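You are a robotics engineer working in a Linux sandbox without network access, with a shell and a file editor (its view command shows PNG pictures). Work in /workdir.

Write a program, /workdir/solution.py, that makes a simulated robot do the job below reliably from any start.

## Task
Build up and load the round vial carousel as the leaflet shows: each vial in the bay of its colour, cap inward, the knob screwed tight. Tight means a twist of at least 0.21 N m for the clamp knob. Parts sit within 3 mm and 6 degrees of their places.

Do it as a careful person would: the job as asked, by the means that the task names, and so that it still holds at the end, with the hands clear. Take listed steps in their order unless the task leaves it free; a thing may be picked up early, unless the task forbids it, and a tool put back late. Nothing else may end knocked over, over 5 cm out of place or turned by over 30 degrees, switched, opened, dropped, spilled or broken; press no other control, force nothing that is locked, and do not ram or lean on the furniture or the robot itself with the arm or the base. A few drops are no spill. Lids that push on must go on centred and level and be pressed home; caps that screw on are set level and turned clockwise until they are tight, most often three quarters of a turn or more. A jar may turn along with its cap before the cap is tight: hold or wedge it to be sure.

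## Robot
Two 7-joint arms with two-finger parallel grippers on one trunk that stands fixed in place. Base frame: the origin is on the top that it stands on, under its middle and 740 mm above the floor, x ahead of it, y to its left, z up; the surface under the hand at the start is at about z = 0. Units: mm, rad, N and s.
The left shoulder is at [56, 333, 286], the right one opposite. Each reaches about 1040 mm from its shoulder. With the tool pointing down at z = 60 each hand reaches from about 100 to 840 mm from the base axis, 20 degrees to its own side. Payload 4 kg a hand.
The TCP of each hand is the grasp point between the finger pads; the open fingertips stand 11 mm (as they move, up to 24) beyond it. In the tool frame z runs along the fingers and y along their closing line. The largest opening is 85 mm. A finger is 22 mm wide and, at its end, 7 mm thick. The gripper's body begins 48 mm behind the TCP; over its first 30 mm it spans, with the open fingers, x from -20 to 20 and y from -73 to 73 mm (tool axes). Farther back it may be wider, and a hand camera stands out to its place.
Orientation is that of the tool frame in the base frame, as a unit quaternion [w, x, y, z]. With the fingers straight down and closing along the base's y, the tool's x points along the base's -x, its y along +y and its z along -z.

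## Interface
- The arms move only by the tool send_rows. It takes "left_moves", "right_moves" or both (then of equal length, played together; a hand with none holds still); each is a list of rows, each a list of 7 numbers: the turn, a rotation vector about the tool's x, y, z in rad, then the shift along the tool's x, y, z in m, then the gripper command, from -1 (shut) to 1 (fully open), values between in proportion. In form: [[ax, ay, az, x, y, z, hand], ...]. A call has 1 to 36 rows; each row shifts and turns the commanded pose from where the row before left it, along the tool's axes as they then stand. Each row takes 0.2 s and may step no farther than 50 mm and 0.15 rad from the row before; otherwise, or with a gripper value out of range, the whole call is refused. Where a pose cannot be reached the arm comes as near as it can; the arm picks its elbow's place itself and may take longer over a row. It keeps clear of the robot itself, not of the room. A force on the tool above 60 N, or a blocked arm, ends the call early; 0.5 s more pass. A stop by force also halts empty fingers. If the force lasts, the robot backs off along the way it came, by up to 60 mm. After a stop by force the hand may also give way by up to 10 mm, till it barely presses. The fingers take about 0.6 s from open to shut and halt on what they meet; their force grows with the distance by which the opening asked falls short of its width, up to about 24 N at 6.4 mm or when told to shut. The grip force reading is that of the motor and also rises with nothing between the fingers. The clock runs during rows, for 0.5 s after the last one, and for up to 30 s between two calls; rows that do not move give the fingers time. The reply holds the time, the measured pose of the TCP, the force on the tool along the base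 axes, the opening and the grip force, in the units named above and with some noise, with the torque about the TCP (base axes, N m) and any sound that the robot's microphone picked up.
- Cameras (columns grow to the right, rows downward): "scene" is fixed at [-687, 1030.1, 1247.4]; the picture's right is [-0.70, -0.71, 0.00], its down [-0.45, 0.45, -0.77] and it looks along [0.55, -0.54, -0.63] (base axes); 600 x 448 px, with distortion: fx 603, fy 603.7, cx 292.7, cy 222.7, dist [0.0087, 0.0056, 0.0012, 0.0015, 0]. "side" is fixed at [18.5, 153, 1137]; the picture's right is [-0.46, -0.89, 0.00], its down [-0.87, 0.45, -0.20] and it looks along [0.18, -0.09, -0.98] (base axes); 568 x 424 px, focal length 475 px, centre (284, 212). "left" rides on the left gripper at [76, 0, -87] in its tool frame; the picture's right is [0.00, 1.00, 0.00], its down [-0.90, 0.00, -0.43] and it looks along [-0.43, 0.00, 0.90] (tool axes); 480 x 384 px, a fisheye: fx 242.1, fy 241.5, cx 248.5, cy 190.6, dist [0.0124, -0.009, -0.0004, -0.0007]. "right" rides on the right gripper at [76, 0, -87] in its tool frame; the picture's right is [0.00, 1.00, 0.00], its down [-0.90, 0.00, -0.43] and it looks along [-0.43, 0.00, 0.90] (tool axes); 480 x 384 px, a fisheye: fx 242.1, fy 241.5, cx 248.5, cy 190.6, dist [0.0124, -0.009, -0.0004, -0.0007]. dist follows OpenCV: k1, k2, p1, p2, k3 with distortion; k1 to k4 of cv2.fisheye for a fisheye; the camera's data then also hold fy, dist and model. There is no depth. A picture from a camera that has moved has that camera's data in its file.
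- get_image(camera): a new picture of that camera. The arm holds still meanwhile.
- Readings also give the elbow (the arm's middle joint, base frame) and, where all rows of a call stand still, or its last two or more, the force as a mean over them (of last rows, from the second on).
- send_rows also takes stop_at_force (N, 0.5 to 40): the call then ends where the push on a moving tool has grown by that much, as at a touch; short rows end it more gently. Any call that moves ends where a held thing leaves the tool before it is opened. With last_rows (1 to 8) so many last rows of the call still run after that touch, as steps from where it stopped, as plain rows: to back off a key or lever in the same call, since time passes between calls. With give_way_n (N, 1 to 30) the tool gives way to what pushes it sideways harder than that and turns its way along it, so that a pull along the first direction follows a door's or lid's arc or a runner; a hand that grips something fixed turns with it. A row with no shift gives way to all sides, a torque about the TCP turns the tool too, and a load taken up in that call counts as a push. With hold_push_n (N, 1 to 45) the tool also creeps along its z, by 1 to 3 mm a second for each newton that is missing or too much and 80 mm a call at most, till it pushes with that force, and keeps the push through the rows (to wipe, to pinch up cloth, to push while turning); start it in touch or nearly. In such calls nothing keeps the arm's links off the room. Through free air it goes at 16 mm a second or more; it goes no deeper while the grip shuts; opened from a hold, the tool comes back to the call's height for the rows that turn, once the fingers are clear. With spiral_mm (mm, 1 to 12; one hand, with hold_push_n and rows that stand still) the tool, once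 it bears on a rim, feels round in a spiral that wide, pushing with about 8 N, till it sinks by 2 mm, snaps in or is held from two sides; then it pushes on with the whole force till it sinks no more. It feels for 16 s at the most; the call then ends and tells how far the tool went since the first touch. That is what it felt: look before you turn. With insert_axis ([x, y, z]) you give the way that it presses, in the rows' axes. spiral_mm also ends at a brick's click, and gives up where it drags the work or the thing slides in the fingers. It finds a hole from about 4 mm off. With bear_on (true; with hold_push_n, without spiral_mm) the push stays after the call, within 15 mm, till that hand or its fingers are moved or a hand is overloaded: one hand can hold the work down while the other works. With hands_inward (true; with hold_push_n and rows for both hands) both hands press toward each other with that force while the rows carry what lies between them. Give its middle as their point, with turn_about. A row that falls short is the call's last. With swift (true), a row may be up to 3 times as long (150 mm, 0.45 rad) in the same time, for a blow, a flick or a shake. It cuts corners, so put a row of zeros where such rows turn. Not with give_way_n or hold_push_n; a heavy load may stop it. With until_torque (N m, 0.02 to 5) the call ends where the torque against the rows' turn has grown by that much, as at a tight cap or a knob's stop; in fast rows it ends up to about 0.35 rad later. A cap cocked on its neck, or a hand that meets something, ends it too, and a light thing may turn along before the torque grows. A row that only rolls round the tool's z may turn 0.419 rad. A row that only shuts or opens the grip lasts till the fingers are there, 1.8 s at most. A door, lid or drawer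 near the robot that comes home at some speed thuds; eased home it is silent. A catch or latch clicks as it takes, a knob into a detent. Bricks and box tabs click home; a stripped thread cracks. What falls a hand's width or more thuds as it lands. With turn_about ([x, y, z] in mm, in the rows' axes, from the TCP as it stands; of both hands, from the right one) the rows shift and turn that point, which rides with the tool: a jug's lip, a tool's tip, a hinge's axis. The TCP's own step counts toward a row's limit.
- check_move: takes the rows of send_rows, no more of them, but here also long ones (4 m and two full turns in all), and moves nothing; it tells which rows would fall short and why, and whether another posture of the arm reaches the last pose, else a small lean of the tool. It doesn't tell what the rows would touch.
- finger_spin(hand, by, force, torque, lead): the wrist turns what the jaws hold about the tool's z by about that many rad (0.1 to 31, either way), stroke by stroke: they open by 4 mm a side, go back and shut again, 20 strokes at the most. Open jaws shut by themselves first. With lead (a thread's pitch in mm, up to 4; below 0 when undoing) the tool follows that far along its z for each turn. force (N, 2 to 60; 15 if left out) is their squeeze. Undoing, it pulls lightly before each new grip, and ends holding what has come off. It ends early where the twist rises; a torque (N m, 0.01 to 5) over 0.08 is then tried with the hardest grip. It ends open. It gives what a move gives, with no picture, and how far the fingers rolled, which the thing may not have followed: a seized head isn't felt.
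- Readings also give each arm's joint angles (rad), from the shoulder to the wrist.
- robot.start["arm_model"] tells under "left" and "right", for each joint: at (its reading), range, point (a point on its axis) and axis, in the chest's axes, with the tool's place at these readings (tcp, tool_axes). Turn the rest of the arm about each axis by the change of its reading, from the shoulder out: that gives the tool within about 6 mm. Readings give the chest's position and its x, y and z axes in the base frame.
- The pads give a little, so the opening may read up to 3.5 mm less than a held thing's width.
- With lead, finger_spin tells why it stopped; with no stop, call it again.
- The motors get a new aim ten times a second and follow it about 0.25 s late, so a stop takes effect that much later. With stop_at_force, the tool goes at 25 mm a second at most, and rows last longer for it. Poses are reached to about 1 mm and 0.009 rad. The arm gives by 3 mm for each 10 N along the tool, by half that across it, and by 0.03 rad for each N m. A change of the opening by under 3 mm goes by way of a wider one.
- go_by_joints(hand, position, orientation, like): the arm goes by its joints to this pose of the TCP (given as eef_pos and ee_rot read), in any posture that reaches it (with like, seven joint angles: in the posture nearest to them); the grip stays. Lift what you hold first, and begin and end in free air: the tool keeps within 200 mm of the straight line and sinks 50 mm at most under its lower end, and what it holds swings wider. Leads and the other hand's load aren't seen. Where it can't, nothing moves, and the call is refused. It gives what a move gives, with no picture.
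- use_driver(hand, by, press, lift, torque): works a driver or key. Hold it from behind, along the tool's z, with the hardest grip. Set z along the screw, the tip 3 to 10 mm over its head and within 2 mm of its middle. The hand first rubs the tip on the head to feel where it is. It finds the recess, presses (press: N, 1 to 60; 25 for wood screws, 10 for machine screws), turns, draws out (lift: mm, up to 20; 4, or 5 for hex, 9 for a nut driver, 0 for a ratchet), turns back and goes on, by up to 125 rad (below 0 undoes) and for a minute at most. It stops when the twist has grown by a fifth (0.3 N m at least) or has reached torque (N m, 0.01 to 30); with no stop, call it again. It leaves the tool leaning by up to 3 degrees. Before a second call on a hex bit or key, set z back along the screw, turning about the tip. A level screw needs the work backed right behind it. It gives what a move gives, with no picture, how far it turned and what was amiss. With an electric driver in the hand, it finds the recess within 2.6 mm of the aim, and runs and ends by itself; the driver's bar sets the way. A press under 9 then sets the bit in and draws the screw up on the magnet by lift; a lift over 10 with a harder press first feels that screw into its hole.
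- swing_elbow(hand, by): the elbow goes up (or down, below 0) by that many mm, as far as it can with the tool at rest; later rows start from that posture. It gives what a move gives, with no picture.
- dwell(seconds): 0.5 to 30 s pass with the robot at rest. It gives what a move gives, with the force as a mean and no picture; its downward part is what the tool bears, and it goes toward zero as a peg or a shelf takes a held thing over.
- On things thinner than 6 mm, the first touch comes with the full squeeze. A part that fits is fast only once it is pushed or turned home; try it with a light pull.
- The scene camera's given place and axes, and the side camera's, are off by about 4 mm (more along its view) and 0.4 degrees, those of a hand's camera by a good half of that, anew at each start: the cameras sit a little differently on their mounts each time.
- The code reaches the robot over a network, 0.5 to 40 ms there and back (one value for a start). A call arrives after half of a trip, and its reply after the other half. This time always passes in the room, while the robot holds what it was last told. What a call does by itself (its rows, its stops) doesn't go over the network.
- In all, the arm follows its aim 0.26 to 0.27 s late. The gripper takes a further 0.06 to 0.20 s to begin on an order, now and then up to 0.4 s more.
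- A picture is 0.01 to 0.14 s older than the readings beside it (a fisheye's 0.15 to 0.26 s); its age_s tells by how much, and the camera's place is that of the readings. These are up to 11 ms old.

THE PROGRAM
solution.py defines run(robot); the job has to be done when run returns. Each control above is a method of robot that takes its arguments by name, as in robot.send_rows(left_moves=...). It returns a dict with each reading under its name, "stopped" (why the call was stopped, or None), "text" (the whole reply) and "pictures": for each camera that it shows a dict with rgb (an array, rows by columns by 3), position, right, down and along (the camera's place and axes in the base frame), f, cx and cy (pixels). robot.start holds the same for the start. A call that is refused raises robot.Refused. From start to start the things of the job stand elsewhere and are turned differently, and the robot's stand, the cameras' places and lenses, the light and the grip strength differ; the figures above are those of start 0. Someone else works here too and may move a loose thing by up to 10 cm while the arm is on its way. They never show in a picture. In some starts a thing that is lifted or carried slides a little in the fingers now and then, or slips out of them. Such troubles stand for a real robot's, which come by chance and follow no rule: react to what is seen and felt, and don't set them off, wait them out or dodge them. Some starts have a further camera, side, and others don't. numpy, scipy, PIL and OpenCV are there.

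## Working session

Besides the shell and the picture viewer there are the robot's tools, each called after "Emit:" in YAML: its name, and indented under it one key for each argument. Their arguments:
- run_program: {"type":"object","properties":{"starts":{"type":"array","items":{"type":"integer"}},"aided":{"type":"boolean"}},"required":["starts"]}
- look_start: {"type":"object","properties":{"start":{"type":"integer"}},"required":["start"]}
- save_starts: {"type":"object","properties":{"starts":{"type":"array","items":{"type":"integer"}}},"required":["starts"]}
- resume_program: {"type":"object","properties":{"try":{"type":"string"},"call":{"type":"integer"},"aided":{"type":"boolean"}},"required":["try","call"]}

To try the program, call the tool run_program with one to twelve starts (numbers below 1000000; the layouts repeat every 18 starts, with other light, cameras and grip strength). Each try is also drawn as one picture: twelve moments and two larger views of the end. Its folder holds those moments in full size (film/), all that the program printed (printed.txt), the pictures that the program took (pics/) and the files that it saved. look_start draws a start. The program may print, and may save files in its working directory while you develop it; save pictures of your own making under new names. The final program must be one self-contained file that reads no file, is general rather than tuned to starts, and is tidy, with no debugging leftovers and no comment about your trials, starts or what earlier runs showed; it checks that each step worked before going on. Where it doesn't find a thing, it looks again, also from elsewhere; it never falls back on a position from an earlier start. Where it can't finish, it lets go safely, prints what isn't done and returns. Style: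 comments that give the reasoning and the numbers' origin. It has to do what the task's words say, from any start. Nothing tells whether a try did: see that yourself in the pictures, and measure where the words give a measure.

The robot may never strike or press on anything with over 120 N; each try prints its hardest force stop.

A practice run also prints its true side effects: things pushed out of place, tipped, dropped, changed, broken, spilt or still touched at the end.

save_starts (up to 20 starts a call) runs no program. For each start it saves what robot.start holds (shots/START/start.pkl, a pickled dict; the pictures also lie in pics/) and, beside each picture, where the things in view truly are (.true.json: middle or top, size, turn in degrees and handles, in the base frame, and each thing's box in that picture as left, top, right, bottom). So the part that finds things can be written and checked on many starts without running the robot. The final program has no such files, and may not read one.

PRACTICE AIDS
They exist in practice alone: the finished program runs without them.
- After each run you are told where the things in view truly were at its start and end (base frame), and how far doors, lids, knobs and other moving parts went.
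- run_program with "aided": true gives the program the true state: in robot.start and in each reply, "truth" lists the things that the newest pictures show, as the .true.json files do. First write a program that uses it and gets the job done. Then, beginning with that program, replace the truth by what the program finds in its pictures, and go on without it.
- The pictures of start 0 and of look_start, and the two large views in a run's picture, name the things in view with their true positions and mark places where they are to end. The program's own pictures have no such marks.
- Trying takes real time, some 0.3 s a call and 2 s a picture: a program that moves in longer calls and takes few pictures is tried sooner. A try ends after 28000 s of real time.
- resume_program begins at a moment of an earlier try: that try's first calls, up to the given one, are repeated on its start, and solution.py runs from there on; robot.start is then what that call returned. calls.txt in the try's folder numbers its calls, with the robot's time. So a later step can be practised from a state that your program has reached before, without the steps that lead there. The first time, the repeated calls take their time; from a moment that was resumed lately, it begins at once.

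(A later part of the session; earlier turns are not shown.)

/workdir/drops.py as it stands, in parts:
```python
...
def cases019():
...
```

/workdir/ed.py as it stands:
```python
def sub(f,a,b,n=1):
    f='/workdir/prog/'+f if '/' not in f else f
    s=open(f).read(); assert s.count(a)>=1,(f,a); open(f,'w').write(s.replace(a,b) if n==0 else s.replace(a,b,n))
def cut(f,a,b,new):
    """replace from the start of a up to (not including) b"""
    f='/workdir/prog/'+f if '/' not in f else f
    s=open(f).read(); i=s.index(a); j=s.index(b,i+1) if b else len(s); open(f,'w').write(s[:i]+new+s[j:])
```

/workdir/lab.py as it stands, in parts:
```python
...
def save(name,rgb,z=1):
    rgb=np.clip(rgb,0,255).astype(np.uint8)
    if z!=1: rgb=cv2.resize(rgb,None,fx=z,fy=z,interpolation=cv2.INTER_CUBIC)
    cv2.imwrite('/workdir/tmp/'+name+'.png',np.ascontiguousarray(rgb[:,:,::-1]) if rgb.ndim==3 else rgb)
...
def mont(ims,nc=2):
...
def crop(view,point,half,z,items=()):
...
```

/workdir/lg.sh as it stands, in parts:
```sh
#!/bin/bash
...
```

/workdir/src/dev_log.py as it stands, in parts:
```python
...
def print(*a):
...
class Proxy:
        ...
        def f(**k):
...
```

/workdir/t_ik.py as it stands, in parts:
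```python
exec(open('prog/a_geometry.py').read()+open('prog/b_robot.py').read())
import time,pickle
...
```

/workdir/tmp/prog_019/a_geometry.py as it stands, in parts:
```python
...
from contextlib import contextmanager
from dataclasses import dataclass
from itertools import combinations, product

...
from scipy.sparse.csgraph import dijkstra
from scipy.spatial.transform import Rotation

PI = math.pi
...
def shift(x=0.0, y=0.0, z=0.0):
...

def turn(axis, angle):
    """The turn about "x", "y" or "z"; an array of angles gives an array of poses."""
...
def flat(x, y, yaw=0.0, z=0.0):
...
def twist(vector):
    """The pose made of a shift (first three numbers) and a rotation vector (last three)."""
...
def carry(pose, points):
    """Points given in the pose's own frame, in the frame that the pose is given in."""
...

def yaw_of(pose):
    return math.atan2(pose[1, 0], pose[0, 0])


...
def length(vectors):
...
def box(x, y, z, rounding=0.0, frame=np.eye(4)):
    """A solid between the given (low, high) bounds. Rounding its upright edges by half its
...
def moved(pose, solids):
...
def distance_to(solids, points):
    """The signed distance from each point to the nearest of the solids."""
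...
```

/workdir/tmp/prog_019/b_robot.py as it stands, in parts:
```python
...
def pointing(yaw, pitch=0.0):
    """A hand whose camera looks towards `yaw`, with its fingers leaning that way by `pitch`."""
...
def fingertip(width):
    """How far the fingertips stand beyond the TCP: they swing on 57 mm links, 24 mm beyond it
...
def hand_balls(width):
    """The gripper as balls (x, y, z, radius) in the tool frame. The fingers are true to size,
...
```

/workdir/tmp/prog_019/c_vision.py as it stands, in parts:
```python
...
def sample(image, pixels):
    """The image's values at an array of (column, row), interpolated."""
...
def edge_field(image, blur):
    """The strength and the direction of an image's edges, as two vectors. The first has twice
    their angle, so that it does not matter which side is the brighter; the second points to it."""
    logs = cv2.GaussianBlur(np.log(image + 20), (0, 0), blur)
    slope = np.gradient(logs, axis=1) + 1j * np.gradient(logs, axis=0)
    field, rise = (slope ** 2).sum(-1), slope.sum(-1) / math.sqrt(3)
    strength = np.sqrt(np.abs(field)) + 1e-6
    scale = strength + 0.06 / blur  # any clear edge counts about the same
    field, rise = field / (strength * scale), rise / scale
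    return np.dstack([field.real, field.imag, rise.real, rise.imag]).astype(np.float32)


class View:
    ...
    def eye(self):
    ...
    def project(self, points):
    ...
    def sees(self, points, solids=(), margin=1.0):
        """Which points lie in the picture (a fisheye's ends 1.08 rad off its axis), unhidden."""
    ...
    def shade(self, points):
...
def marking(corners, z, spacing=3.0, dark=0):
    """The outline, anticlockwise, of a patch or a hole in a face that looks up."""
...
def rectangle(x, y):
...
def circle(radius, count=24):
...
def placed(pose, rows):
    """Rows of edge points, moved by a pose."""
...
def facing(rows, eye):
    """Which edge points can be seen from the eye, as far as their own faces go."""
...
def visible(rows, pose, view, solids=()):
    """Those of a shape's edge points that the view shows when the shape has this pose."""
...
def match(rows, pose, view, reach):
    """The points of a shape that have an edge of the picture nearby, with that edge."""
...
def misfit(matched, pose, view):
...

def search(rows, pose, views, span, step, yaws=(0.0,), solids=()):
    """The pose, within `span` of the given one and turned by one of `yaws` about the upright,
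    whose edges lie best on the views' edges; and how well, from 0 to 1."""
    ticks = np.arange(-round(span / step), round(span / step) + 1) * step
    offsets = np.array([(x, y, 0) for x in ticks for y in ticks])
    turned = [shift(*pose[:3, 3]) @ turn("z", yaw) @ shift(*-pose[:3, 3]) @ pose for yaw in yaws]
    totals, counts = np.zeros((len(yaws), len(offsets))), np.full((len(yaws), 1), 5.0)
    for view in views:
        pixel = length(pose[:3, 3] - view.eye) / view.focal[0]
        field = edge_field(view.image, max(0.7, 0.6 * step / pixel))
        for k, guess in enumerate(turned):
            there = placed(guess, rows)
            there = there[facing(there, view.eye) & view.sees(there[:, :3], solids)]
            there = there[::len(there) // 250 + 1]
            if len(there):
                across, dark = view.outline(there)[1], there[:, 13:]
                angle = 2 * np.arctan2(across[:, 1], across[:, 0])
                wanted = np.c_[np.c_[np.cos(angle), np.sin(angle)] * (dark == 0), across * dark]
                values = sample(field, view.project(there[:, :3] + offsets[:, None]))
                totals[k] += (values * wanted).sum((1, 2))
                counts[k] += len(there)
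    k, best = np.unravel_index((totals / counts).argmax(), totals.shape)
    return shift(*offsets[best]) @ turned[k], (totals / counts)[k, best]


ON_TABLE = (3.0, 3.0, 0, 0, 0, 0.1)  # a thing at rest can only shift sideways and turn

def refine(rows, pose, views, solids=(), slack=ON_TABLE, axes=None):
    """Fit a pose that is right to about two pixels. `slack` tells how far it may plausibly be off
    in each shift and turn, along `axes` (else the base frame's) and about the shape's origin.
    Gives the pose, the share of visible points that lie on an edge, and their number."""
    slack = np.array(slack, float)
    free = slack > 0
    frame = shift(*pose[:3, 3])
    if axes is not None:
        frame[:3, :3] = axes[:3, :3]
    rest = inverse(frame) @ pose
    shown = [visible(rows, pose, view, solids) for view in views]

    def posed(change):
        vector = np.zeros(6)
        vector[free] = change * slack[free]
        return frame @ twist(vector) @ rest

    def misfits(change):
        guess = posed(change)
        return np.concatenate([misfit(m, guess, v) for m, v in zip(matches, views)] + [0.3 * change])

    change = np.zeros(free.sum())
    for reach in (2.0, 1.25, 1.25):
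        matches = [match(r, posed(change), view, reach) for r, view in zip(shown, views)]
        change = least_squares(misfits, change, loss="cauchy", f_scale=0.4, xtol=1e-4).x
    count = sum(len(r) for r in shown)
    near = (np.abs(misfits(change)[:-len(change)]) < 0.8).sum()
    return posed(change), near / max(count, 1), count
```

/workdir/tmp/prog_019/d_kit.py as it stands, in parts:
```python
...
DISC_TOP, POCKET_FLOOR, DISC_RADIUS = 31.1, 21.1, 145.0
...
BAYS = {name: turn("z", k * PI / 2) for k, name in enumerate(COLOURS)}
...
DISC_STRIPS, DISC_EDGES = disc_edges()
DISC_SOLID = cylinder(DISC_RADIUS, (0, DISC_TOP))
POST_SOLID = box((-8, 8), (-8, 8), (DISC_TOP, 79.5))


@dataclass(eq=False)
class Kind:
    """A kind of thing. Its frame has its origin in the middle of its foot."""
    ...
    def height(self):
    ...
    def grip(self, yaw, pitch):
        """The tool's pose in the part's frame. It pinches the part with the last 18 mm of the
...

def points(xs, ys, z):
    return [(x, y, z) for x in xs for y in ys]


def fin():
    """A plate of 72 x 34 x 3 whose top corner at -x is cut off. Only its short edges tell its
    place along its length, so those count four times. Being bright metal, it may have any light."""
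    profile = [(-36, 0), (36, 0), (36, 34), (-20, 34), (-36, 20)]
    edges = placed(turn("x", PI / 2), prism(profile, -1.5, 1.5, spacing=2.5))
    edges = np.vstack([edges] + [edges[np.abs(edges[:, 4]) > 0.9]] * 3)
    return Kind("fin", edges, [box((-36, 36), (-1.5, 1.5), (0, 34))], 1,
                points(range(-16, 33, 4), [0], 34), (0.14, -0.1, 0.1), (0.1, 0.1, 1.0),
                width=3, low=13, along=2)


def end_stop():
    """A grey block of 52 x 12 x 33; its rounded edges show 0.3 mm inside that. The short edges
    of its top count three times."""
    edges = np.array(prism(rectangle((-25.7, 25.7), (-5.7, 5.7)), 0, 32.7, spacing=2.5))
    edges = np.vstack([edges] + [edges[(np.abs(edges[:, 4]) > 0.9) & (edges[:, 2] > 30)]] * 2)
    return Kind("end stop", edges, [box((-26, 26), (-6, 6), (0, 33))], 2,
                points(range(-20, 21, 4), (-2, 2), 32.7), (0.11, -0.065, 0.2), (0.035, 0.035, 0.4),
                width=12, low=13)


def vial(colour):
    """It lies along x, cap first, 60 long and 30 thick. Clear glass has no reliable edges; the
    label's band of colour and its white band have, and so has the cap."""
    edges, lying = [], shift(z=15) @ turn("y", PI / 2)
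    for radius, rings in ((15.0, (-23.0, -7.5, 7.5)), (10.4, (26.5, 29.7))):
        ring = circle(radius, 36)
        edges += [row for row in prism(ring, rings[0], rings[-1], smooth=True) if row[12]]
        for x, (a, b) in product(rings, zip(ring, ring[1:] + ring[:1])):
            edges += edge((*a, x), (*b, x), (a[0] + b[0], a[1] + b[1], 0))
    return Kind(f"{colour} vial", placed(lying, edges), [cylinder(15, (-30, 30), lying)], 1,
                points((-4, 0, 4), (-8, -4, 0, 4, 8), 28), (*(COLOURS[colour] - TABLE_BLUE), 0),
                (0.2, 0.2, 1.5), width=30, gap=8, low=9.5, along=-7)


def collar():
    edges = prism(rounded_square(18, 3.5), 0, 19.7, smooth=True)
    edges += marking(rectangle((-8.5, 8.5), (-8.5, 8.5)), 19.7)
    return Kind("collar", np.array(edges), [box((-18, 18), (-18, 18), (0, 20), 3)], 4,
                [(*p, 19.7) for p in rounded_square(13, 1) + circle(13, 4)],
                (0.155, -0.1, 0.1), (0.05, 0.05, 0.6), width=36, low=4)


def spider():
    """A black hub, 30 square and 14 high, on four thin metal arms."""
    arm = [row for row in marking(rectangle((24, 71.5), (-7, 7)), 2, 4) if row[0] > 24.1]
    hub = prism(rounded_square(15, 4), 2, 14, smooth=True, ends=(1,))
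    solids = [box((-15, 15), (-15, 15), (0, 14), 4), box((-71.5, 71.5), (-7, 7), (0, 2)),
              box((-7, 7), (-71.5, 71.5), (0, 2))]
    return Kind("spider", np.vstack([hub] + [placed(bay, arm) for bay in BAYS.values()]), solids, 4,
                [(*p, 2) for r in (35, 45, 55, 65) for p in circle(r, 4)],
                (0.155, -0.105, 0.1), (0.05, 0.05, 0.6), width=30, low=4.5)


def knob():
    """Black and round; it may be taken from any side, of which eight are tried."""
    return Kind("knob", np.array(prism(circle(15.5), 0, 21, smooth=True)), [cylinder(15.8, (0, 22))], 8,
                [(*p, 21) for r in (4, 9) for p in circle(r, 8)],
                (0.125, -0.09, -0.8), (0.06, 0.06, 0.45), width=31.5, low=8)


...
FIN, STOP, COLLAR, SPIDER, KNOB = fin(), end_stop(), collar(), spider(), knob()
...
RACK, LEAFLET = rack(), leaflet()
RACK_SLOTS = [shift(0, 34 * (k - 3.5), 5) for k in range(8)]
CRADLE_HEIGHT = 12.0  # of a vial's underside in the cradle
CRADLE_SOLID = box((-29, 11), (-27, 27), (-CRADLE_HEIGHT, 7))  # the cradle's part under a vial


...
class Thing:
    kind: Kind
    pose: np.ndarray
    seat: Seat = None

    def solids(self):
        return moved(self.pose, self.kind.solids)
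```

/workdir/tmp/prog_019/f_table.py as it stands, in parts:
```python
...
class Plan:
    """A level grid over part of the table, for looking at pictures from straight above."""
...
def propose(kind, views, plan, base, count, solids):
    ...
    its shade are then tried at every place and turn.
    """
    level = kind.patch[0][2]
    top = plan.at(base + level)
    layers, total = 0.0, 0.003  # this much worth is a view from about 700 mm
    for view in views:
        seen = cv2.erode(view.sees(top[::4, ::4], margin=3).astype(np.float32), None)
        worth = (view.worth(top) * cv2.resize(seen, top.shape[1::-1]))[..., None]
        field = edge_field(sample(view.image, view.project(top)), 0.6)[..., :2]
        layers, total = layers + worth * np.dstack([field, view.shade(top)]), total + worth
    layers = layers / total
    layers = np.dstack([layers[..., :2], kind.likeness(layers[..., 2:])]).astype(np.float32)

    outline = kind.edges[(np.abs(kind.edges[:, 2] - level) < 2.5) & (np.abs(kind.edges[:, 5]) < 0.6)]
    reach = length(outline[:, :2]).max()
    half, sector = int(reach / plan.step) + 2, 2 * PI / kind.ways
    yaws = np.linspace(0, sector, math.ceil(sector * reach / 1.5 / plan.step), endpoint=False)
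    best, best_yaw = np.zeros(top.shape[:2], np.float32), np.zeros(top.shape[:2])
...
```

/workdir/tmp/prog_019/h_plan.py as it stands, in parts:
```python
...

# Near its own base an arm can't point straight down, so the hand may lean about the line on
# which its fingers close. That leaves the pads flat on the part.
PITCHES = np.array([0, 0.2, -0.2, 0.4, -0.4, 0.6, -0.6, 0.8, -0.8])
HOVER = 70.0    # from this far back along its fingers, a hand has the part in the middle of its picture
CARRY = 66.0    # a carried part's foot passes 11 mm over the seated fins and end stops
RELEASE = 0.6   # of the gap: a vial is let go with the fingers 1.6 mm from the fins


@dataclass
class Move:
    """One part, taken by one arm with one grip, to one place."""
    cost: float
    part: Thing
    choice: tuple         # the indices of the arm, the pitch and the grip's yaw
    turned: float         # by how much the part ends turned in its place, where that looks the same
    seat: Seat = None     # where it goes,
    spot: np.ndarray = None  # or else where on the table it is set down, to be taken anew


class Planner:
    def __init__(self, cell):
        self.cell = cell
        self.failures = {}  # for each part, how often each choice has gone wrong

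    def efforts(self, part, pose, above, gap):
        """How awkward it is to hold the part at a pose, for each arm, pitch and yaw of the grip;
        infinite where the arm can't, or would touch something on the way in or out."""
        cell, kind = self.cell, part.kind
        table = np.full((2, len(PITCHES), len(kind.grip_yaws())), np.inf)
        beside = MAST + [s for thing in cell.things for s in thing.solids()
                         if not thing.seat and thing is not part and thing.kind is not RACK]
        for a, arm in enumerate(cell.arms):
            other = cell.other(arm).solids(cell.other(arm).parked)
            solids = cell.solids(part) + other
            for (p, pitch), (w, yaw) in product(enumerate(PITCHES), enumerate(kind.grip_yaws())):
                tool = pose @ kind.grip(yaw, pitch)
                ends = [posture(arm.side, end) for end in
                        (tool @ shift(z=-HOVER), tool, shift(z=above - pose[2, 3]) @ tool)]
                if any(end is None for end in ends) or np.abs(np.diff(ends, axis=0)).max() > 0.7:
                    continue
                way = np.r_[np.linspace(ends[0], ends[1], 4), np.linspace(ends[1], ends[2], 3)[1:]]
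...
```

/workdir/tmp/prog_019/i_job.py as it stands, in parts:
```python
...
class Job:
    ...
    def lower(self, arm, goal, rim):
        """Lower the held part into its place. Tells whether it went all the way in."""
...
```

```bash
cd /workdir; cat > e1.py <<'E'
from ed import *
sub('a_geometry.py','from dataclasses import dataclass\n','from dataclasses import dataclass, field\nfrom functools import cached_property\n')
sub('a_geometry.py','from scipy.spatial.transform','from scipy.spatial.distance import cdist\nfrom scipy.spatial.transform')
sub('a_geometry.py','''def yaw_of(pose):''','''def about(point, pose):
    """The same turn or shift, made about a point instead of the origin."""
    return shift(*point) @ pose @ shift(*-np.asarray(point))


def yaw_of(pose):''')
# vision
sub('c_vision.py','''    field, rise = (slope ** 2).sum(-1), slope.sum(-1) / math.sqrt(3)
    strength = np.sqrt(np.abs(field)) + 1e-6
    scale = strength + 0.06 / blur  # any clear edge counts about the same
    field, rise = field / (strength * scale), rise / scale
    return np.dstack([field.real, field.imag, rise.real, rise.imag]).astype(np.float32)''',
'''    lie, rise = (slope ** 2).sum(-1), slope.sum(-1) / math.sqrt(3)
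    strength = np.sqrt(np.abs(lie)) + 1e-6
    scale = strength + 0.06 / blur  # any clear edge counts about the same
    lie, rise = lie / (strength * scale), rise / scale
    return np.dstack([lie.real, lie.imag, rise.real, rise.imag]).astype(np.float32)''')
cut('c_vision.py','def search(','    totals, counts','''def search(rows, pose, views, span, step, yaws=(0.0,), solids=(), axes=np.eye(4)):
    """The pose, within `span` of the given one along the x and y of `axes` and turned by one of
    `yaws` about their z, whose edges lie best on the views' edges; and how well, from 0 to 1."""
    ticks = np.arange(-round(span / step), round(span / step) + 1) * step
    offsets = np.array([(x, y, 0) for x in ticks for y in ticks]) @ axes[:3, :3].T
    turned = [about(pose[:3, 3], twist(np.r_[0, 0, 0, yaw * axes[:3, 2]])) @ pose for yaw in yaws]
''')
sub('c_vision.py','        field = edge_field(view.image','        edges = edge_field(view.image')
sub('c_vision.py','values = sample(field, view','values = sample(edges, view')
sub('c_vision.py','''slack=ON_TABLE, axes=None):
    """Fit a pose that is right to about two pixels. `slack` tells how far it may plausibly be off
    in each shift and turn, along `axes` (else the base frame's) and about the shape's origin.''','''slack=ON_TABLE, axes=np.eye(4), reach=2.0):
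    """Fit a pose that is right to about `reach` pixels. `slack` tells how far it may plausibly be
    off in each shift and turn, along `axes` and about the middle of the shape.''')
sub('c_vision.py','''    frame = shift(*pose[:3, 3])
    if axes is not None:
        frame[:3, :3] = axes[:3, :3]
''','''    frame = shift(*carry(pose, rows[:, :3]).mean(0) - axes[:3, 3]) @ axes
''')
sub('c_vision.py','''    for reach in (2.0, 1.25, 1.25):
        matches = [match(r, posed(change), view, reach) for r, view in zip(shown, views)]
        change = least_squares(misfits, change, loss="cauchy", f_scale=0.4, xtol=1e-4).x''','''    for near in (*np.arange(reach, 1.5, -1.0), 1.25, 1.25):
        matches = [match(r, posed(change), view, near) for r, view in zip(shown, views)]
        change = least_squares(misfits, change, loss="cauchy", f_scale=max(0.4, near / 4), xtol=1e-4).x''')
sub('c_vision.py','''    near = (np.abs(misfits(change)[:-len(change)]) < 0.8).sum()
    return posed(change), near / max(count, 1), count''','''    on_edge = (np.abs(misfits(change)[:-len(change)]) < 0.8).sum()
    return posed(change), on_edge / max(count, 1), count''')
sub('f_table.py','''        field = edge_field(sample(view.image, view.project(top)), 0.6)[..., :2]
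        layers, total = layers + worth * np.dstack([field, view.shade(top)]), total + worth''','''        edges = edge_field(sample(view.image, view.project(top)), 0.6)[..., :2]
        layers, total = layers + worth * np.dstack([edges, view.shade(top)]), total + worth''')

# kit
sub('d_kit.py','''POST_SOLID = box(''','''DISC_SLOTS = np.vstack([placed(bay @ shift(99, t), marking(rectangle((-36.3, 36.3), (-1.8, 1.8)), DISC_TOP))
                        for bay in BAYS.values() for t in (33, -33)])
POST_SOLID = box(''')
cut('d_kit.py','@dataclass(eq=False)\nclass Kind','def points(','''# Near its own base an arm can't point straight down, so the hand may lean about the line on
# which its fingers close. That leaves the pads flat on the part.
PITCHES = (0, 0.2, -0.2, 0.4, -0.4, 0.6, -0.6, 0.77, -0.77)


@dataclass(eq=False)
class Grip:
    pose: np.ndarray       # the tool's, in the part's frame
    width: float           # what the fingers close on
    gap: float             # how much wider they open round it
    cost: float = 0.0
    shallow: bool = False  # whether the pads get only a few mm of the part

    @property
    def opening(self):
        return self.width + self.gap


@dataclass(eq=False)
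class Kind:
    """A kind of thing. Its frame has its origin in the middle of its foot."""
    name: str
    edges: np.ndarray
    solids: list
    ways: int             # how many times it looks the same in a turn about the upright
    patch: list           # points of a face that looks up, all at one height
    shade: tuple          # that face's shade
    leeway: tuple         # how far the shade may be off; at twice as much it is something else
    count: int = 1        # how many there are
    base: float = 0.0     # the height of its foot as it is laid out
    holds: list = field(default_factory=list)  # where it can be pinched; the first is the usual place
    gap: float = 14.0     # how much wider the fingers open round that
    axle: str = ""        # the axis about which it is round

    @property
    def middle(self):
        return self.solids[0][0][:3, 3]

    @property
    def core(self):
        """Points inside it, at which every camera sees its shade however it lies."""
        return np.array(self.patch) * (1, 1, 0) + self.middle

    @cached_property
    def likes(self):
        """The turns that leave it looking the same."""
        count = 4 if self.axle == "x" else self.ways
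        return about(self.middle, turn(self.axle or "z", np.arange(count) * 2 * PI / count))

    def likeness(self, shades, upright=True):
        """How well shades match, from 0 to 1. A side may be much darker than the top."""
        leeway = np.multiply(self.leeway, 1 if upright else (1.3, 1.3, 2))
        return np.clip(2 - np.abs((shades - self.shade) / leeway).max(-1), 0, 1)

    @cached_property
    def plain_grips(self):
        """The grips with which it can be put into its seat, pitch by pitch. They pinch it from
        above with the last 18 mm of the pads, whose lowest corner is always at the same height."""
        (place, width), yaws = self.holds[0], max(self.ways, 2)
        return [Grip(place @ shift(z=9 * math.cos(pitch) + 11 * abs(math.sin(pitch)) - 9)
                     @ pointing(yaw, pitch) @ shift(z=9 - fingertip(width)), width, self.gap)
                for pitch in PITCHES for yaw in np.arange(yaws) * 2 * PI / yaws]

    @cached_property
    def odd_grips(self):
        """Grips from all round, for a part that lies awkwardly. The fingertips reach 9 mm past
        the place of the hold or, where what the part lies on is in the way, only 4 mm or 1 mm."""
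        grips = [Grip(place @ pointing(yaw, step * PI / 12) @ shift(z=past - fingertip(width)), width, 7.0,
                      0.5 + (9 - past) / 4 + 0.3 * (step % 6 > 0), past < 9)
                 for (place, width), yaw, step, past in product(self.holds, (0, PI), range(24), (9, 4, 1))]

        def free(grip):
            balls = hand_balls(grip.opening)
            return (distance_to(self.solids, carry(grip.pose, balls[:, :3])) > balls[:, 3]).all()

        return list(filter(free, grips))


def across(axis, width, *places):
    """Holds that pinch a part along one of its axes, as (a frame whose y that is, width)."""
    frame = {"x": turn("z", PI / 2), "y": np.eye(4), "z": turn("x", PI / 2)}[axis]
    return [(shift(*place) @ frame, width) for place in places]


''')
sub('d_kit.py','''                width=3, low=13, along=2)''','''                count=8, holds=across("y", 3, (2, 0, 22), (22, 0, 22), (2, 0, 12), (-22, 0, 12), (22, 0, 12))
                + across("x", 72, (0, 0, 11)) + across("z", 34, (-6, 0, 17), (22, 0, 17)))''')
sub('d_kit.py','''its rounded edges show 0.3 mm inside that. The short edges
    of its top count three times."""''','''its rounded edges make it look 0.3 mm smaller all round
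    and 1.6 mm lower. The short edges of its top count three times."""''')
sub('d_kit.py','32.7','31.4',0)
sub('d_kit.py','''                width=12, low=13)''','''                count=4, holds=across("y", 12, *points((0, 15, -15), [0], 22), (0, 0, 11))
                + across("x", 52, (0, 0, 22), (0, 0, 11)) + across("z", 33, *points((0, 15, -15), [0], 16.5)))''')
sub('d_kit.py','''                (0.2, 0.2, 1.5), width=30, gap=8, low=9.5, along=-7)''','''                (0.2, 0.2, 1.5), base=CRADLE_HEIGHT, gap=8, axle="x",
                holds=across("y", 30, (-7, 0, 18.5), (-19, 0, 15), (2, 0, 15)) + across("x", 60, (0, 0, 15)))''')
sub('d_kit.py','''(0.05, 0.05, 0.6), width=36, low=4)''','''(0.05, 0.05, 0.6),
                holds=across("y", 36, (0, 0, 13), (0, 0, 7)) + across("x", 36, (0, 0, 13), (0, 0, 7))
                + across("z", 20, *points((8, -8), (8, -8), 10)))''')
sub('d_kit.py','''(0.05, 0.05, 0.6), width=30, low=4.5)''','''(0.05, 0.05, 0.6),
                holds=across("y", 30, (0, 0, 13.5)) + across("x", 30, (0, 0, 13.5))
                + across("y", 14, (55, 0, 1), (-55, 0, 1)) + across("x", 14, (0, 55, 1), (0, -55, 1)))''')
sub('d_kit.py','''(0.06, 0.06, 0.45), width=31.5, low=8)''','''(0.06, 0.06, 0.45), axle="z",
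                holds=across("y", 31.5, (0, 0, 17), (0, 0, 11)) + across("x", 31.5, (0, 0, 11))
                + across("z", 22, (0, 0, 11)))''')
sub('d_kit.py','''CRADLE_HEIGHT = 12.0  # of a vial's underside in the cradle
''','')
sub('d_kit.py','''

# Near its own base''','''CRADLE_HEIGHT = 12.0  # of a vial's underside in the cradle

# Near its own base''')
sub('d_kit.py','''RACK_SLOTS = [shift(0, 34 * (k - 3.5), 5) for k in range(8)]
''','''RACK_SLOTS = [shift(0, 34 * (k - 3.5), 5) for k in range(8)]
RACK_LINES = np.vstack([placed(slot, marking(rectangle((-36.3, 36.3), (-1.8, 1.8)), 9)) for slot in RACK_SLOTS])
''')
sub('d_kit.py','''    seat: Seat = None

    def solids(self):
        return moved(self.pose, self.kind.solids)
''','''    seat: Seat = None
    fallen: bool = False

    def solids(self):
        return moved(self.pose, self.kind.solids)

    @property
    def middle(self):
        return carry(self.pose, self.kind.middle[None])[0]

    @property
    def lowest(self):
        return carry(self.pose, self.kind.edges[:, :3])[:, 2].min()
''')
E
python3 e1.py
cat > prog/f_xfallen.py <<'E'
# ---------------------------------------------------------------------------------------------
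# Finding a part that has fallen and may lie any way
# ---------------------------------------------------------------------------------------------

LEVELS = np.arange(3.0, 100, 6.0)  # the heights at which edges are looked for
BINS = 12                          # the directions that are told apart
TUMBLED = (3.0, 3.0, 4.0, 0.15, 0.15, 0.1)  # how far such a part may be from where it is first guessed


def freshness(view, known, solids):
    """A picture that is 1 except on the edges of what is known already."""
    mask, rows = np.ones(view.image.shape[:2], np.float32), visible(known, np.eye(4), view, solids)
    ends = view.project(rows[:, None, :3] + rows[:, None, 3:6] * [[-2.5], [2.5]])
    cv2.polylines(mask, np.round(ends).astype(np.int32), False, 0.4, 3)
    return mask


def evidence(kind, views, masks, plan, solids):
    """How well the views agree on a new edge, for each direction, level and every second place of
    the plan. One more entry after the directions tells how well they agree on the kind's shade."""
    directions = np.array(circle(1, BINS), np.float32).T
    volume = []
    for places in map(plan.at, LEVELS):
        layers, coarse = [], places[::2, ::2]
        for view, mask in zip(views, masks):
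            pixels = view.project(places)
            edges = edge_field(sample(view.image, pixels), 0.6)[..., :2] * sample(mask, pixels)[..., None]
            edges = cv2.dilate(np.maximum(edges @ directions, 0), None)[::2, ::2]
            layer = np.dstack([edges, kind.likeness(view.shade(coarse), upright=False)])
            layers.append(np.where(view.sees(coarse, margin=3)[..., None], layer, 0.3))
        doubters = np.sort(layers, 0)[:(len(views) + 1) // 2]
        volume.append(doubters.mean(0) * (distance_to(solids, coarse) > -3)[..., None])
    return np.moveaxis(np.array(volume), -1, 0)


def attitudes(kind):
    """The ways a part can be tipped, about 15 degrees apart, less those that look the same."""
    for tilt in np.arange(7 if kind in (STOP, COLLAR, SPIDER) else 13) * PI / 12:
        if kind.axle:
            yield turn("y", tilt - PI / 2 * (kind.axle == "x"))
        else:
            count = max(1, 4 * round(6 * math.sin(tilt)) // kind.ways)
            yield from turn("y", tilt) @ turn("z", np.arange(count) * 2 * PI / kind.ways / count)


def propose_fallen(kind, volume, plan, count):
    """The poses that have the most evidence. The part's outline from above is laid over the
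    volume at every place at once, by adding up shifted copies of the volume."""
    cell = np.array([LEVELS[1] - LEVELS[0], 2 * plan.step, 2 * plan.step])
    edges = placed(shift(*-kind.middle), np.unique(kind.edges, axis=0))
    reach = length(edges[:, :3]).max()
    pad = np.ceil(reach / cell).astype(int) + 1
    volume = np.pad(np.round(100 * volume).astype(np.int16), [(0, 0), *zip(pad, pad)])
    shape, strides = volume.shape[1:], np.array(volume.strides[1:]) // volume.itemsize
    volume, first = volume.reshape(BINS + 1, -1), pad @ strides
    yaws = np.linspace(0, 2 * PI, math.ceil(PI * reach / plan.step / 1.5), endpoint=False)
    found = []
    for attitude in attitudes(kind):
        rows = placed(attitude, edges)
        start = first + max(0, int(-rows[:, 2].min() / cell[0] - 1)) * strides[0]  # not through the table
        rows = rows[facing(rows, np.array([0, 0, 400.0])) & (np.abs(rows[:, 5]) < 0.8)]
        extent = len(np.unique(np.round(rows[:, :2] / 6), axis=0))  # a long outline is rarely met by chance
        rows = rows[::len(rows) // 40 + 1]
        inside = carry(attitude, kind.core - kind.middle)[np.linspace(0, len(kind.core) - 1, 10).astype(int)]
        places = carry(turn("z", yaws), np.r_[rows[:, :3], inside])[..., [2, 0, 1]]
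        offsets = np.round(places / cell).astype(int) @ strides + start
        bins = np.round((np.arctan2(rows[:, 4], -rows[:, 3]) - yaws[:, None]) / PI * BINS).astype(int) % BINS
        bins = np.c_[bins, np.full((len(yaws), len(inside)), BINS)]
        for yaw, *terms in zip(yaws, bins, offsets):
            score = np.zeros(volume.shape[1] - first - start, np.int16)
            for entry, offset in zip(*terms):
                score += volume[entry, offset:offset + len(score)]
            z, x, y = (np.unravel_index(start + score.argmax(), shape) - pad) * cell + (LEVELS[0], *plan.corner)
            found.append(((score.max() / bins.shape[1] - 40) * math.sqrt(extent), (x, y, yaw, z), attitude))
    poses, outlines, marks = [], [], kind.edges[::len(kind.edges) // 12, :3]
    for _, place, attitude in sorted(found, key=lambda entry: -entry[0]):
        pose = flat(*place) @ attitude @ shift(*-kind.middle)
        outline = carry(pose @ kind.likes, marks)
        if all(length(outline - other).mean(-1).min() > 8 for other in outlines):
            poses.append(pose)
            outlines.append(outline[0])
        if len(poses) == count:
            break
    return poses


def rate_fallen(kind, pose, views, masks, solids):
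    """Fit a part in all six freedoms. Gives its pose, and a rating: the share of its outline that
    lies on new edges, less if the outline is short or the shade is wrong."""
    edges = np.unique(kind.edges, axis=0)
    for reach in (4.0, 2.0):  # once more, since the first fit may bring other edges into sight
        pose, _, count = refine(edges, pose, views, solids, TUMBLED, reach=reach)
    hits, core = 0.0, carry(pose, kind.core)
    for view, mask in zip(views, masks):
        matched = match(visible(edges, pose, view, solids), pose, view, 1.25)
        if len(matched[0]):
            hits += (sample(mask, matched[1]) ** 2)[np.abs(misfit(matched, pose, view)) < 0.8].sum()
    likeness = [kind.likeness(view.shade(core), upright=False)[view.sees(core, solids)] for view in views]
    likeness = np.concatenate(likeness + [[0.0]]).mean()
    return pose, hits / (count + 20 * len(views)) * min(1.0, 1.3 * likeness)


E
cat > t20.py <<'E'
from drops import *
def desc(kind, p):
    c = carry(p,kind.middle[None])[0]
    return f'{c} yaw {np.degrees(yaw_of(p)):.0f} tilt {np.degrees(np.arccos(np.clip(p[2,2],-1,1))):.0f}'
if __name__=='__main__':
  C=cases019(); ims=[]
  for c,near in zip(C,[(409,335),(366,316),(353,63),(440,349),(304,347),(370,454),(551,398),(400,200)]):
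    kind=c['kind']; T=c['things']; V=c['views']
    if c['n']==157: T.append(Thing(FIN,first))
    solids=c['fixed']+moved(c['disc'],[DISC_SOLID,POST_SOLID])+[s for t in T for s in t.solids()]
    known=np.vstack([placed(c['disc'],np.r_[DISC_EDGES,DISC_SLOTS])]+[placed(t.pose,np.r_[t.kind.edges,RACK_LINES] if t.kind is RACK else t.kind.edges) for t in T])
    plan=Plan((near[0]-120,near[0]+120),(near[1]-120,near[1]+120),1.5)
    print(c['s'],c['n'],kind.name,[d[1:] for d in c['drop'] if 'vial' not in d[0] and length(np.array(d[1][:2])-near)<120 and d[1][2]!=38])
    t=time.time(); M=[freshness(v,known,solids) for v in V]
    P=propose_fallen(kind,evidence(kind,V,M,plan,solids),plan,12); t1=time.time()
    F=sorted([(*rate_fallen(kind,p,V,M,solids),k) for k,p in enumerate(P)],key=lambda f:-f[1]); print('   %.1f s %.1f s'%(t1-t,time.time()-t1))
    for p,r,k in F[:4]: print('    %.2f #%d'%(r,k),desc(kind,p),'gap %.1f'%distance_to(solids,carry(p,kind.edges[:,:3])).min())
    if c['n']==105: first=F[0][0]
    ims.append(crop(V[-1],F[0][0][:3,3],80,2,[(kind.edges,F[0][0],solids)]))
  save('a',mont(ims,4))
E
python3 t20.py
```

```text
5 105 fin [([392.0, 339.0, 16.0], -92.0, 90)]
   5.5 s 1.5 s
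    0.22 #7 [357.38 305.37   9.64] yaw 10 tilt 120 gap -8.7
    0.20 #9 [413.85 295.14  16.03] yaw -178 tilt 37 gap -4.3
    0.20 #3 [415.09 294.25  31.4 ] yaw -3 tilt 27 gap 5.8
    0.20 #4 [452.56 340.02  15.91] yaw -94 tilt 139 gap -10.0
5 157 fin [([366.0, 327.0, 18.0], -106.0, 85), ([393.0, 339.0, 16.0], -92.0, 90)]
   5.6 s 1.2 s
    0.61 #4 [367.37 326.06  17.91] yaw -106 tilt 82 gap -1.5
    0.60 #1 [367.35 326.07  17.84] yaw -106 tilt 82 gap -1.5
    0.51 #2 [367.4  325.99  18.5 ] yaw 74 tilt 81 gap -1.4
    0.44 #10 [366.39 322.8   14.57] yaw 74 tilt 100 gap -4.2
5 582 spider []
   2.4 s 1.6 s
    0.56 #0 [353.52  54.7   82.02] yaw -93 tilt 23 gap -3.7
    0.55 #8 [353.51  54.7   82.03] yaw -93 tilt 23 gap -3.7
    0.55 #2 [353.52  54.7   82.06] yaw -93 tilt 23 gap -3.7
    0.55 #1 [353.5   54.68  82.06] yaw -93 tilt 23 gap -3.7
6 142 fin [([440.0, 351.0, 22.0], -91.0, 3)]
   5.4 s 1.4 s
    0.29 #9 [351.15 339.69  17.95] yaw 93 tilt 117 gap -5.4
    0.25 #11 [540.89 422.34  16.69] yaw -0 tilt 6 gap -1.1
    0.23 #8 [349.86 340.46  21.97] yaw -91 tilt 87 gap -1.1
    0.14 #3 [328.57 351.85  25.31] yaw -91 tilt 150 gap -4.2
6 267 fin [([306.0, 353.0, 22.0], -91.0, 7)]
   5.3 s 1.5 s
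    0.23 #6 [291.31 345.32  18.06] yaw 87 tilt 104 gap -3.9
    0.22 #7 [291.62 346.09  18.41] yaw -92 tilt 95 gap -2.7
    0.20 #5 [325.35 349.73  27.83] yaw 92 tilt 110 gap 1.4
    0.17 #9 [324.89 352.61  26.16] yaw -87 tilt 108 gap 1.8
7 156 fin [([370.0, 457.0, 22.0], -90.0, 5)]
   5.4 s 1.1 s
    0.29 #2 [450.01 536.94  -0.79] yaw -180 tilt 80 gap -5.7
    0.28 #4 [433.37 520.88  -2.3 ] yaw -180 tilt 166 gap -19.7
    0.27 #7 [443.97 518.36  -3.85] yaw -180 tilt 7 gap -23.8
    0.25 #9 [373.74 457.01  22.3 ] yaw 90 tilt 174 gap -6.9
7 305 end stop []
   2.2 s 1.3 s
    0.55 #5 [553.49 427.87  15.13] yaw -72 tilt 2 gap -1.9
    0.54 #0 [553.51 427.53  15.37] yaw 108 tilt 5 gap -3.2
    0.52 #1 [553.52 427.86  15.09] yaw -73 tilt 2 gap -1.9
    0.52 #7 [553.32 428.27  14.79] yaw -73 tilt 3 gap -3.2
14 103 fin [([429.0, 236.0, 2.0], -87.0, 90)]
   5.3 s 1.3 s
    0.25 #4 [506.71 116.76  49.8 ] yaw 89 tilt 154 gap 18.1
    0.21 #1 [518.47 139.73  30.96] yaw -82 tilt 144 gap 0.1
    0.19 #2 [513.35 124.27  71.76] yaw -81 tilt 31 gap 25.0
    0.19 #3 [521.76 136.59  21.56] yaw -85 tilt 26 gap -0.9
```

View /workdir/tmp/a.png

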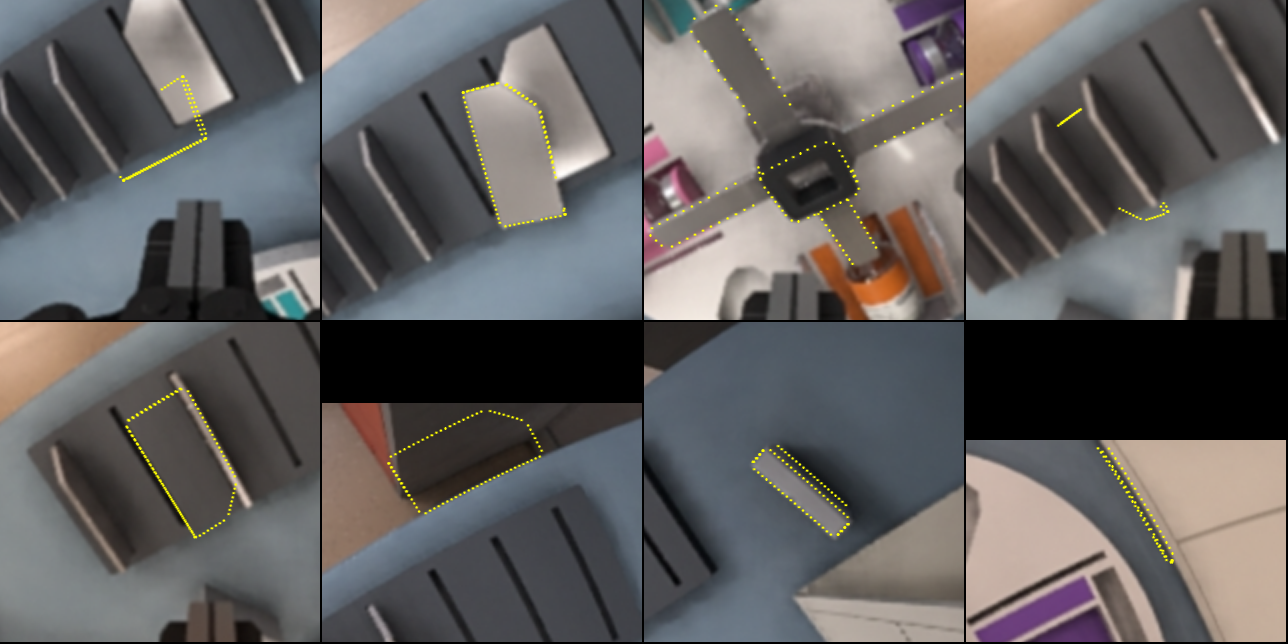

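```bash
cd /workdir; cat > e1.py <<'E'
from ed import *
f='f_xfallen.py'
cut(f,'def freshness','def evidence','''def freshness(view, known, solids):
    """A picture that is 1, except on the edges of what is known: an edge there tells nothing."""
    mask, rows = np.ones(view.image.shape[:2], np.float32), visible(known, np.eye(4), view, solids)
    ends = view.project(rows[:, None, :3] + rows[:, None, 3:6] * [[-2.5], [2.5]])
    cv2.polylines(mask, np.round(ends).astype(np.int32), False, 0, 2)
    return mask


''')
sub(f,'''            edges = edge_field(sample(view.image, pixels), 0.6)[..., :2] * sample(mask, pixels)[..., None]
            edges = cv2.dilate(np.maximum(edges @ directions, 0), None)[::2, ::2]''','''            edges = np.maximum(edge_field(sample(view.image, pixels), 0.6)[..., :2] @ directions, 0)
            edges = cv2.dilate(np.minimum(edges, 0.5 + 0.5 * sample(mask, pixels)[..., None]), None)[::2, ::2]''')
cut(f,'    hits, core = 0.0','    likeness = [kind','''    hits, count, core = 0.0, 8.0 * len(views), carry(pose, kind.core)
    for view, mask in zip(views, masks):
        rows = placed(pose, visible(edges, pose, view, solids))
        if len(rows):
            wanted, (pixels, _, found) = view.project(rows[:, :3]), view.edges(rows, 1.25)
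            fresh = 0.15 + 0.85 * sample(mask, wanted)
            hits, count = hits + fresh[found & (length(pixels - wanted) < 0.8)].sum(), count + fresh.sum()
''')
sub(f,'hits / (count + 20 * len(views))','hits / count')
sub(f,'        pose, _, count = refine(edges, pose, views, solids, TUMBLED, reach=reach)','        pose = refine(edges, pose, views, solids, TUMBLED, reach=reach)[0]')
E
python3 e1.py; python3 t20.py | cut -c1-100
```

```text
5 105 fin [([392.0, 339.0, 16.0], -92.0, 90)]
   5.4 s 1.2 s
    0.85 #7 [392.44 339.17  15.49] yaw -92 tilt 96 gap -2.1
    0.29 #2 [326.12 337.9   41.26] yaw -91 tilt 79 gap -0.9
    0.28 #5 [359.36 337.57  33.86] yaw -92 tilt 104 gap -0.5
    0.27 #0 [452.56 340.02  15.91] yaw -94 tilt 139 gap -10.0
5 157 fin [([366.0, 327.0, 18.0], -106.0, 85), ([393.0, 339.0, 16.0], -92.0, 90)]
   5.4 s 1.3 s
    0.84 #3 [367.42 326.02  18.58] yaw -106 tilt 80 gap -0.4
    0.84 #9 [367.2  326.09  17.26] yaw -106 tilt 81 gap -1.2
    0.84 #0 [367.43 326.01  18.65] yaw -106 tilt 80 gap -0.5
    0.75 #2 [367.3  326.18  15.26] yaw 74 tilt 105 gap -5.2
5 582 spider []
   2.4 s 1.5 s
    0.70 #0 [353.52  54.7   82.02] yaw -93 tilt 23 gap -3.7
    0.69 #8 [353.55  54.69  82.01] yaw -3 tilt 22 gap -3.4
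    0.69 #6 [353.51  54.7   82.03] yaw -93 tilt 23 gap -3.7
    0.69 #3 [353.52  54.7   82.03] yaw -3 tilt 23 gap -3.7
6 142 fin [([440.0, 351.0, 22.0], -91.0, 3)]
   5.3 s 1.4 s
    0.63 #10 [438.6  348.6   19.65] yaw 89 tilt 171 gap -6.8
    0.57 #11 [442.29 346.96  19.85] yaw 89 tilt 172 gap -7.0
    0.46 #9 [442.58 344.68  13.45] yaw -93 tilt 158 gap -9.6
    0.27 #8 [343.29 341.8   22.1 ] yaw 87 tilt 157 gap -7.0
6 267 fin [([306.0, 353.0, 22.0], -91.0, 7)]
   5.4 s 1.4 s
    0.52 #10 [291.35 345.28  18.16] yaw 87 tilt 104 gap -3.7
    0.46 #8 [305.98 349.53   9.29] yaw 88 tilt 171 gap -8.9
    0.32 #5 [324.97 352.52  26.34] yaw -87 tilt 108 gap 2.1
    0.32 #3 [325.4  352.85  27.37] yaw 93 tilt 104 gap 0.5
7 156 fin [([370.0, 457.0, 22.0], -90.0, 5)]
   5.4 s 1.3 s
    0.57 #6 [374.64 462.91  22.83] yaw 89 tilt 171 gap -7.0
    0.56 #10 [369.69 455.    15.2 ] yaw -91 tilt 176 gap -6.9
    0.36 #1 [353.88 458.45  37.57] yaw 91 tilt 87 gap -0.0
    0.33 #5 [376.76 455.3   55.56] yaw -91 tilt 6 gap 24.2
7 305 end stop []
   2.0 s 1.2 s
    0.62 #0 [553.51 427.53  15.37] yaw 108 tilt 5 gap -3.2
    0.61 #8 [553.32 428.27  14.79] yaw -73 tilt 3 gap -3.2
    0.61 #5 [553.49 427.87  15.13] yaw -72 tilt 2 gap -1.9
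    0.60 #1 [553.52 427.86  15.09] yaw -73 tilt 2 gap -1.9
14 103 fin [([429.0, 236.0, 2.0], -87.0, 90)]
   5.4 s 1.3 s
    0.31 #4 [521.2  158.44  23.18] yaw -83 tilt 21 gap -1.4
    0.21 #7 [451.13  89.18  46.49] yaw 180 tilt 161 gap -1.7
    0.08 #10 [451.47  99.26  45.84] yaw 180 tilt 16 gap -2.5
    0.07 #2 [457.37 137.93  23.6 ] yaw -60 tilt 108 gap -15.4
```

View /workdir/runs/019_start5/film.png

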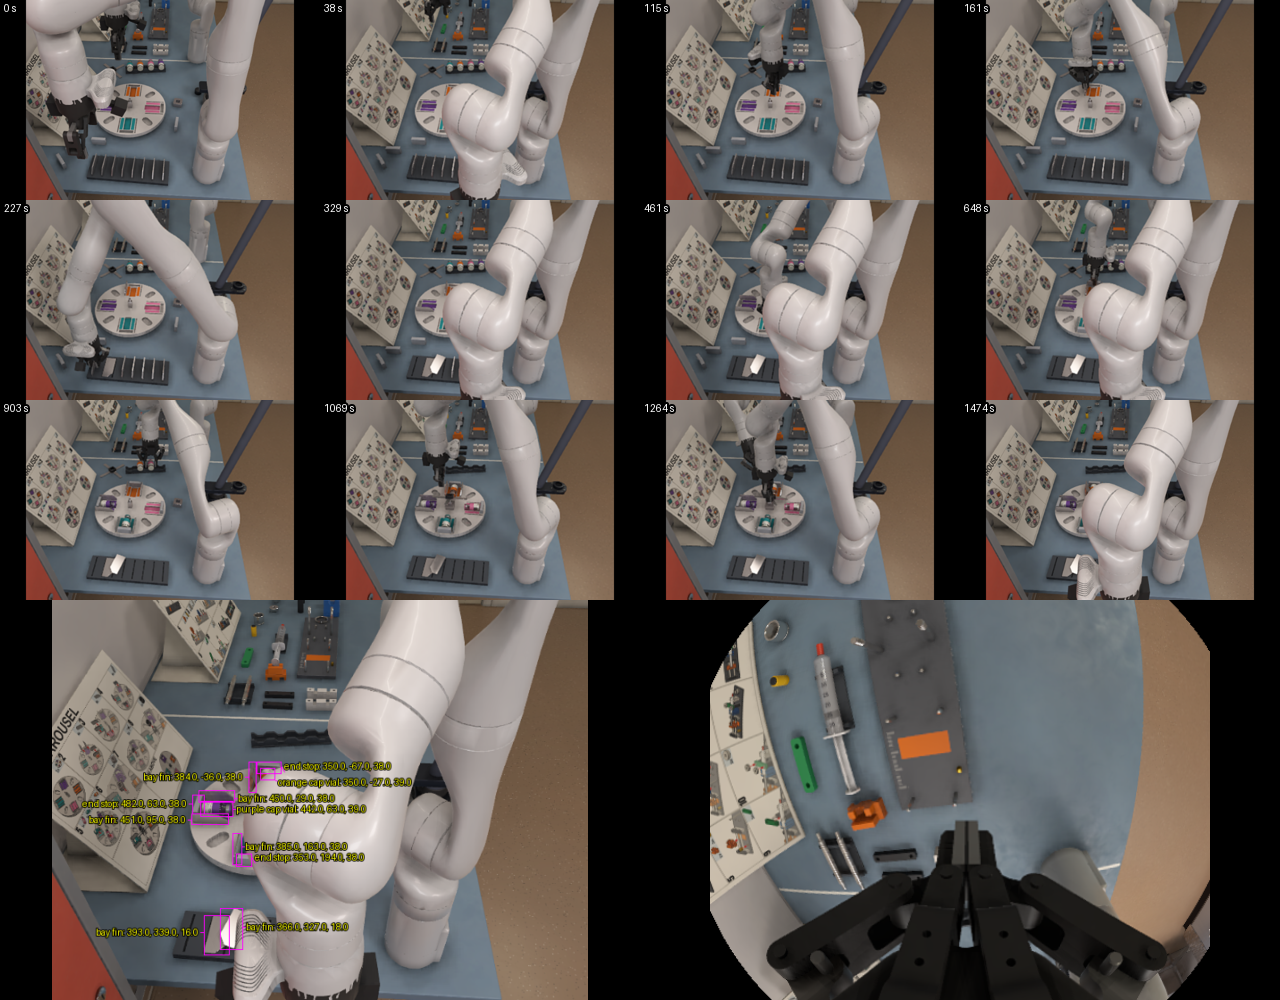

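```bash
cd /workdir; grep -ah "spiral_mm" runs/019_start*/log.txt | sed -e 's/.*} p/p/' -e 's/| [a-z]* joints allow[^|]*//' | cut -c1-330 | head -5; for s in 0 14; do W=140 ./lg.sh 19 $s 0 9999 | grep -a -A12 "> fit.*knob" | grep -av " go p"; done; cat mock.py | head -50
```

```text
p[349.6  63.5 102.4] F[ 0.5 -0.2  0.1] T[ 4. -6.  1.] w32.0 g23.8 | the right tool went since the first touch: [-3.8, 0.1, -6.6] | stopped in row 6 (right hand): it sank and bears again, or is held from two sides; the commanded pose is now the measured one
p[351.7 161.7 103.9] F[-1.   0.2  0.3] T[ 1.  2. -1.] w30.8 g40.5 | the right tool went since the first touch: [-1.0, -0.4, -5.2] | stopped in row 6 (right hand): it sank and bears again, or is held from two sides; the commanded pose is now the measured one
p[347.9 263.6  60. ] F[-0.6 -1.3 -0.2] T[1. 2. 3.] w36.0 g32.9 | the right tool went since the first touch: [-2.8, -1.4, -31.6] | stopped in row 6 (right hand): it sank and bears again, or is held from two sides; the commanded pose is now the measured one
p[352.9  63.4 103.8] F[ 0.9 -0.7  0.5] T[-2. -2.  2.] w31.6 g27.0 | the right tool went since the first touch: [0.2, -0.6, -5.1] | stopped in row 6 (right hand): it sank and bears again, or is held from two sides; the commanded pose is now the measured one
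p[352.3  64.3  58.2] F[-0.5  0.9  0.9] T[ 6.  1. -1.] w35.7 g37.8 | the left tool went since the first touch: [-3.0, 0.1, -31.4] | stopped in row 6 (left hand): it sank and bears again, or is held from two sides; the commanded pose is now the measured one
> fit right knob -3.14
 see_disc True [353.4 63.2 0. -1.3]
> lower right [353.4 63.2 71.5 178.7] 79
 #629 t1157 {R1} p[353.6 63.5 122.2] F[ 0.3 0.5 -0.2] T[ 2. -3. 4.] w32.0 g23.7
 #630 t1158 {R1, f5} p[352.2 63.7 117.6] F[-0.3 0.4 -0.3] T[1. 0. 1.] w32.0 g23.4
 #631 t1160 {R13, f3.5} p[353.3 63.2 109. ] F[-0.5 -0.1 1. ] T[-3. -1. 2.] w32.0 g24.4 | row 9 TOUCH
 #632 t1162 {R6, push4.0} p[353.4 63.4 109. ] F[-0.8 -0.3 4. ] T[-4. 1. -1.] w32.0 g23.8 
 #633 t1167 {R6, push7.0, sp3} p[349.6 63.5 102.4] F[ 0.5 -0.2 0.1] T[ 4. -6. 1.] w32.0 g23.8 | the right tool went since the first touch: [
< lower = True
> screw_on right
 #634 t1168 {L3} p[208. 584.4 257.8] F[ 0.6 1. -0.3] T[-2. -1. -3.] w0.0 g18.7
> fit left knob 0.00
 see_disc True [351.2 62.3 0. 3.1]
> lower left [351.2 62.3 71.5 3.1] 79
 #677 t1260 {L1} p[352.2 62.6 123.9] F[-0.9 -0.2 -0.3] T[ 2. 0. -2.] w31.2 g42.2
 #678 t1261 {L1, f5} p[352.2 62.8 120.7] F[-0.6 0.1 0.4] T[1. 1. 2.] w31.2 g41.7
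 #679 t1263 {L13, f3.5} p[351.8 62.4 109.4] F[-0.4 -0.2 0. ] T[4. 3. 2.] w31.2 g41.0 | row 10 TOUCH
 #680 t1265 {L6, push4.0} p[351.9 62.5 109.1] F[-2.7 1.1 4.5] T[8. 9. 2.] w31.2 g41.4 
 #681 t1267 {L6, push7.0} p[351.7 62.6 108.9] F[-3.2 2.2 5.7] T[ 8. 14. -2.] w31.2 g41.8 
< lower = True
> screw_on left
 #682 t1268 {R3} p[ 208. -583.9 257.5] F[-0.3 0. 0. ] T[-2. -1. 3.] w0.0 g35.1
"""Kinematic stand-in for the robot, to catch crashes before a real try."""
import pickle,numpy as np
class Mock:
    class Refused(Exception): pass
    def __init__(s,G,start):
        s.G=G; s.start=pickle.load(open(f'/workdir/shots/{start}/start.pkl','rb')); s.r=dict(s.start); s.t=0
    def set(s,side,q):
        T=s.G['forward'](side,q)[2]; x,y,z,w=s.G['Rotation'].from_matrix(T[:3,:3]).as_quat()
        s.r.update({side+'_eef_pos':T[:3,3].tolist(),side+'_ee_rot':[w,x,y,z],side+'_joint angles':list(q),'stopped':None,'time':s.t})
        return dict(s.r)
    def go_by_joints(s,hand,position,orientation,like):
        s.t+=np.abs(np.array(like)-s.r[hand+'_joint angles']).max()/0.37+1
        print('   go',hand,np.round(position),np.round(like,2))
        return s.set(hand,np.array(like))
    def get_image(s,camera): return dict(s.r)
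```

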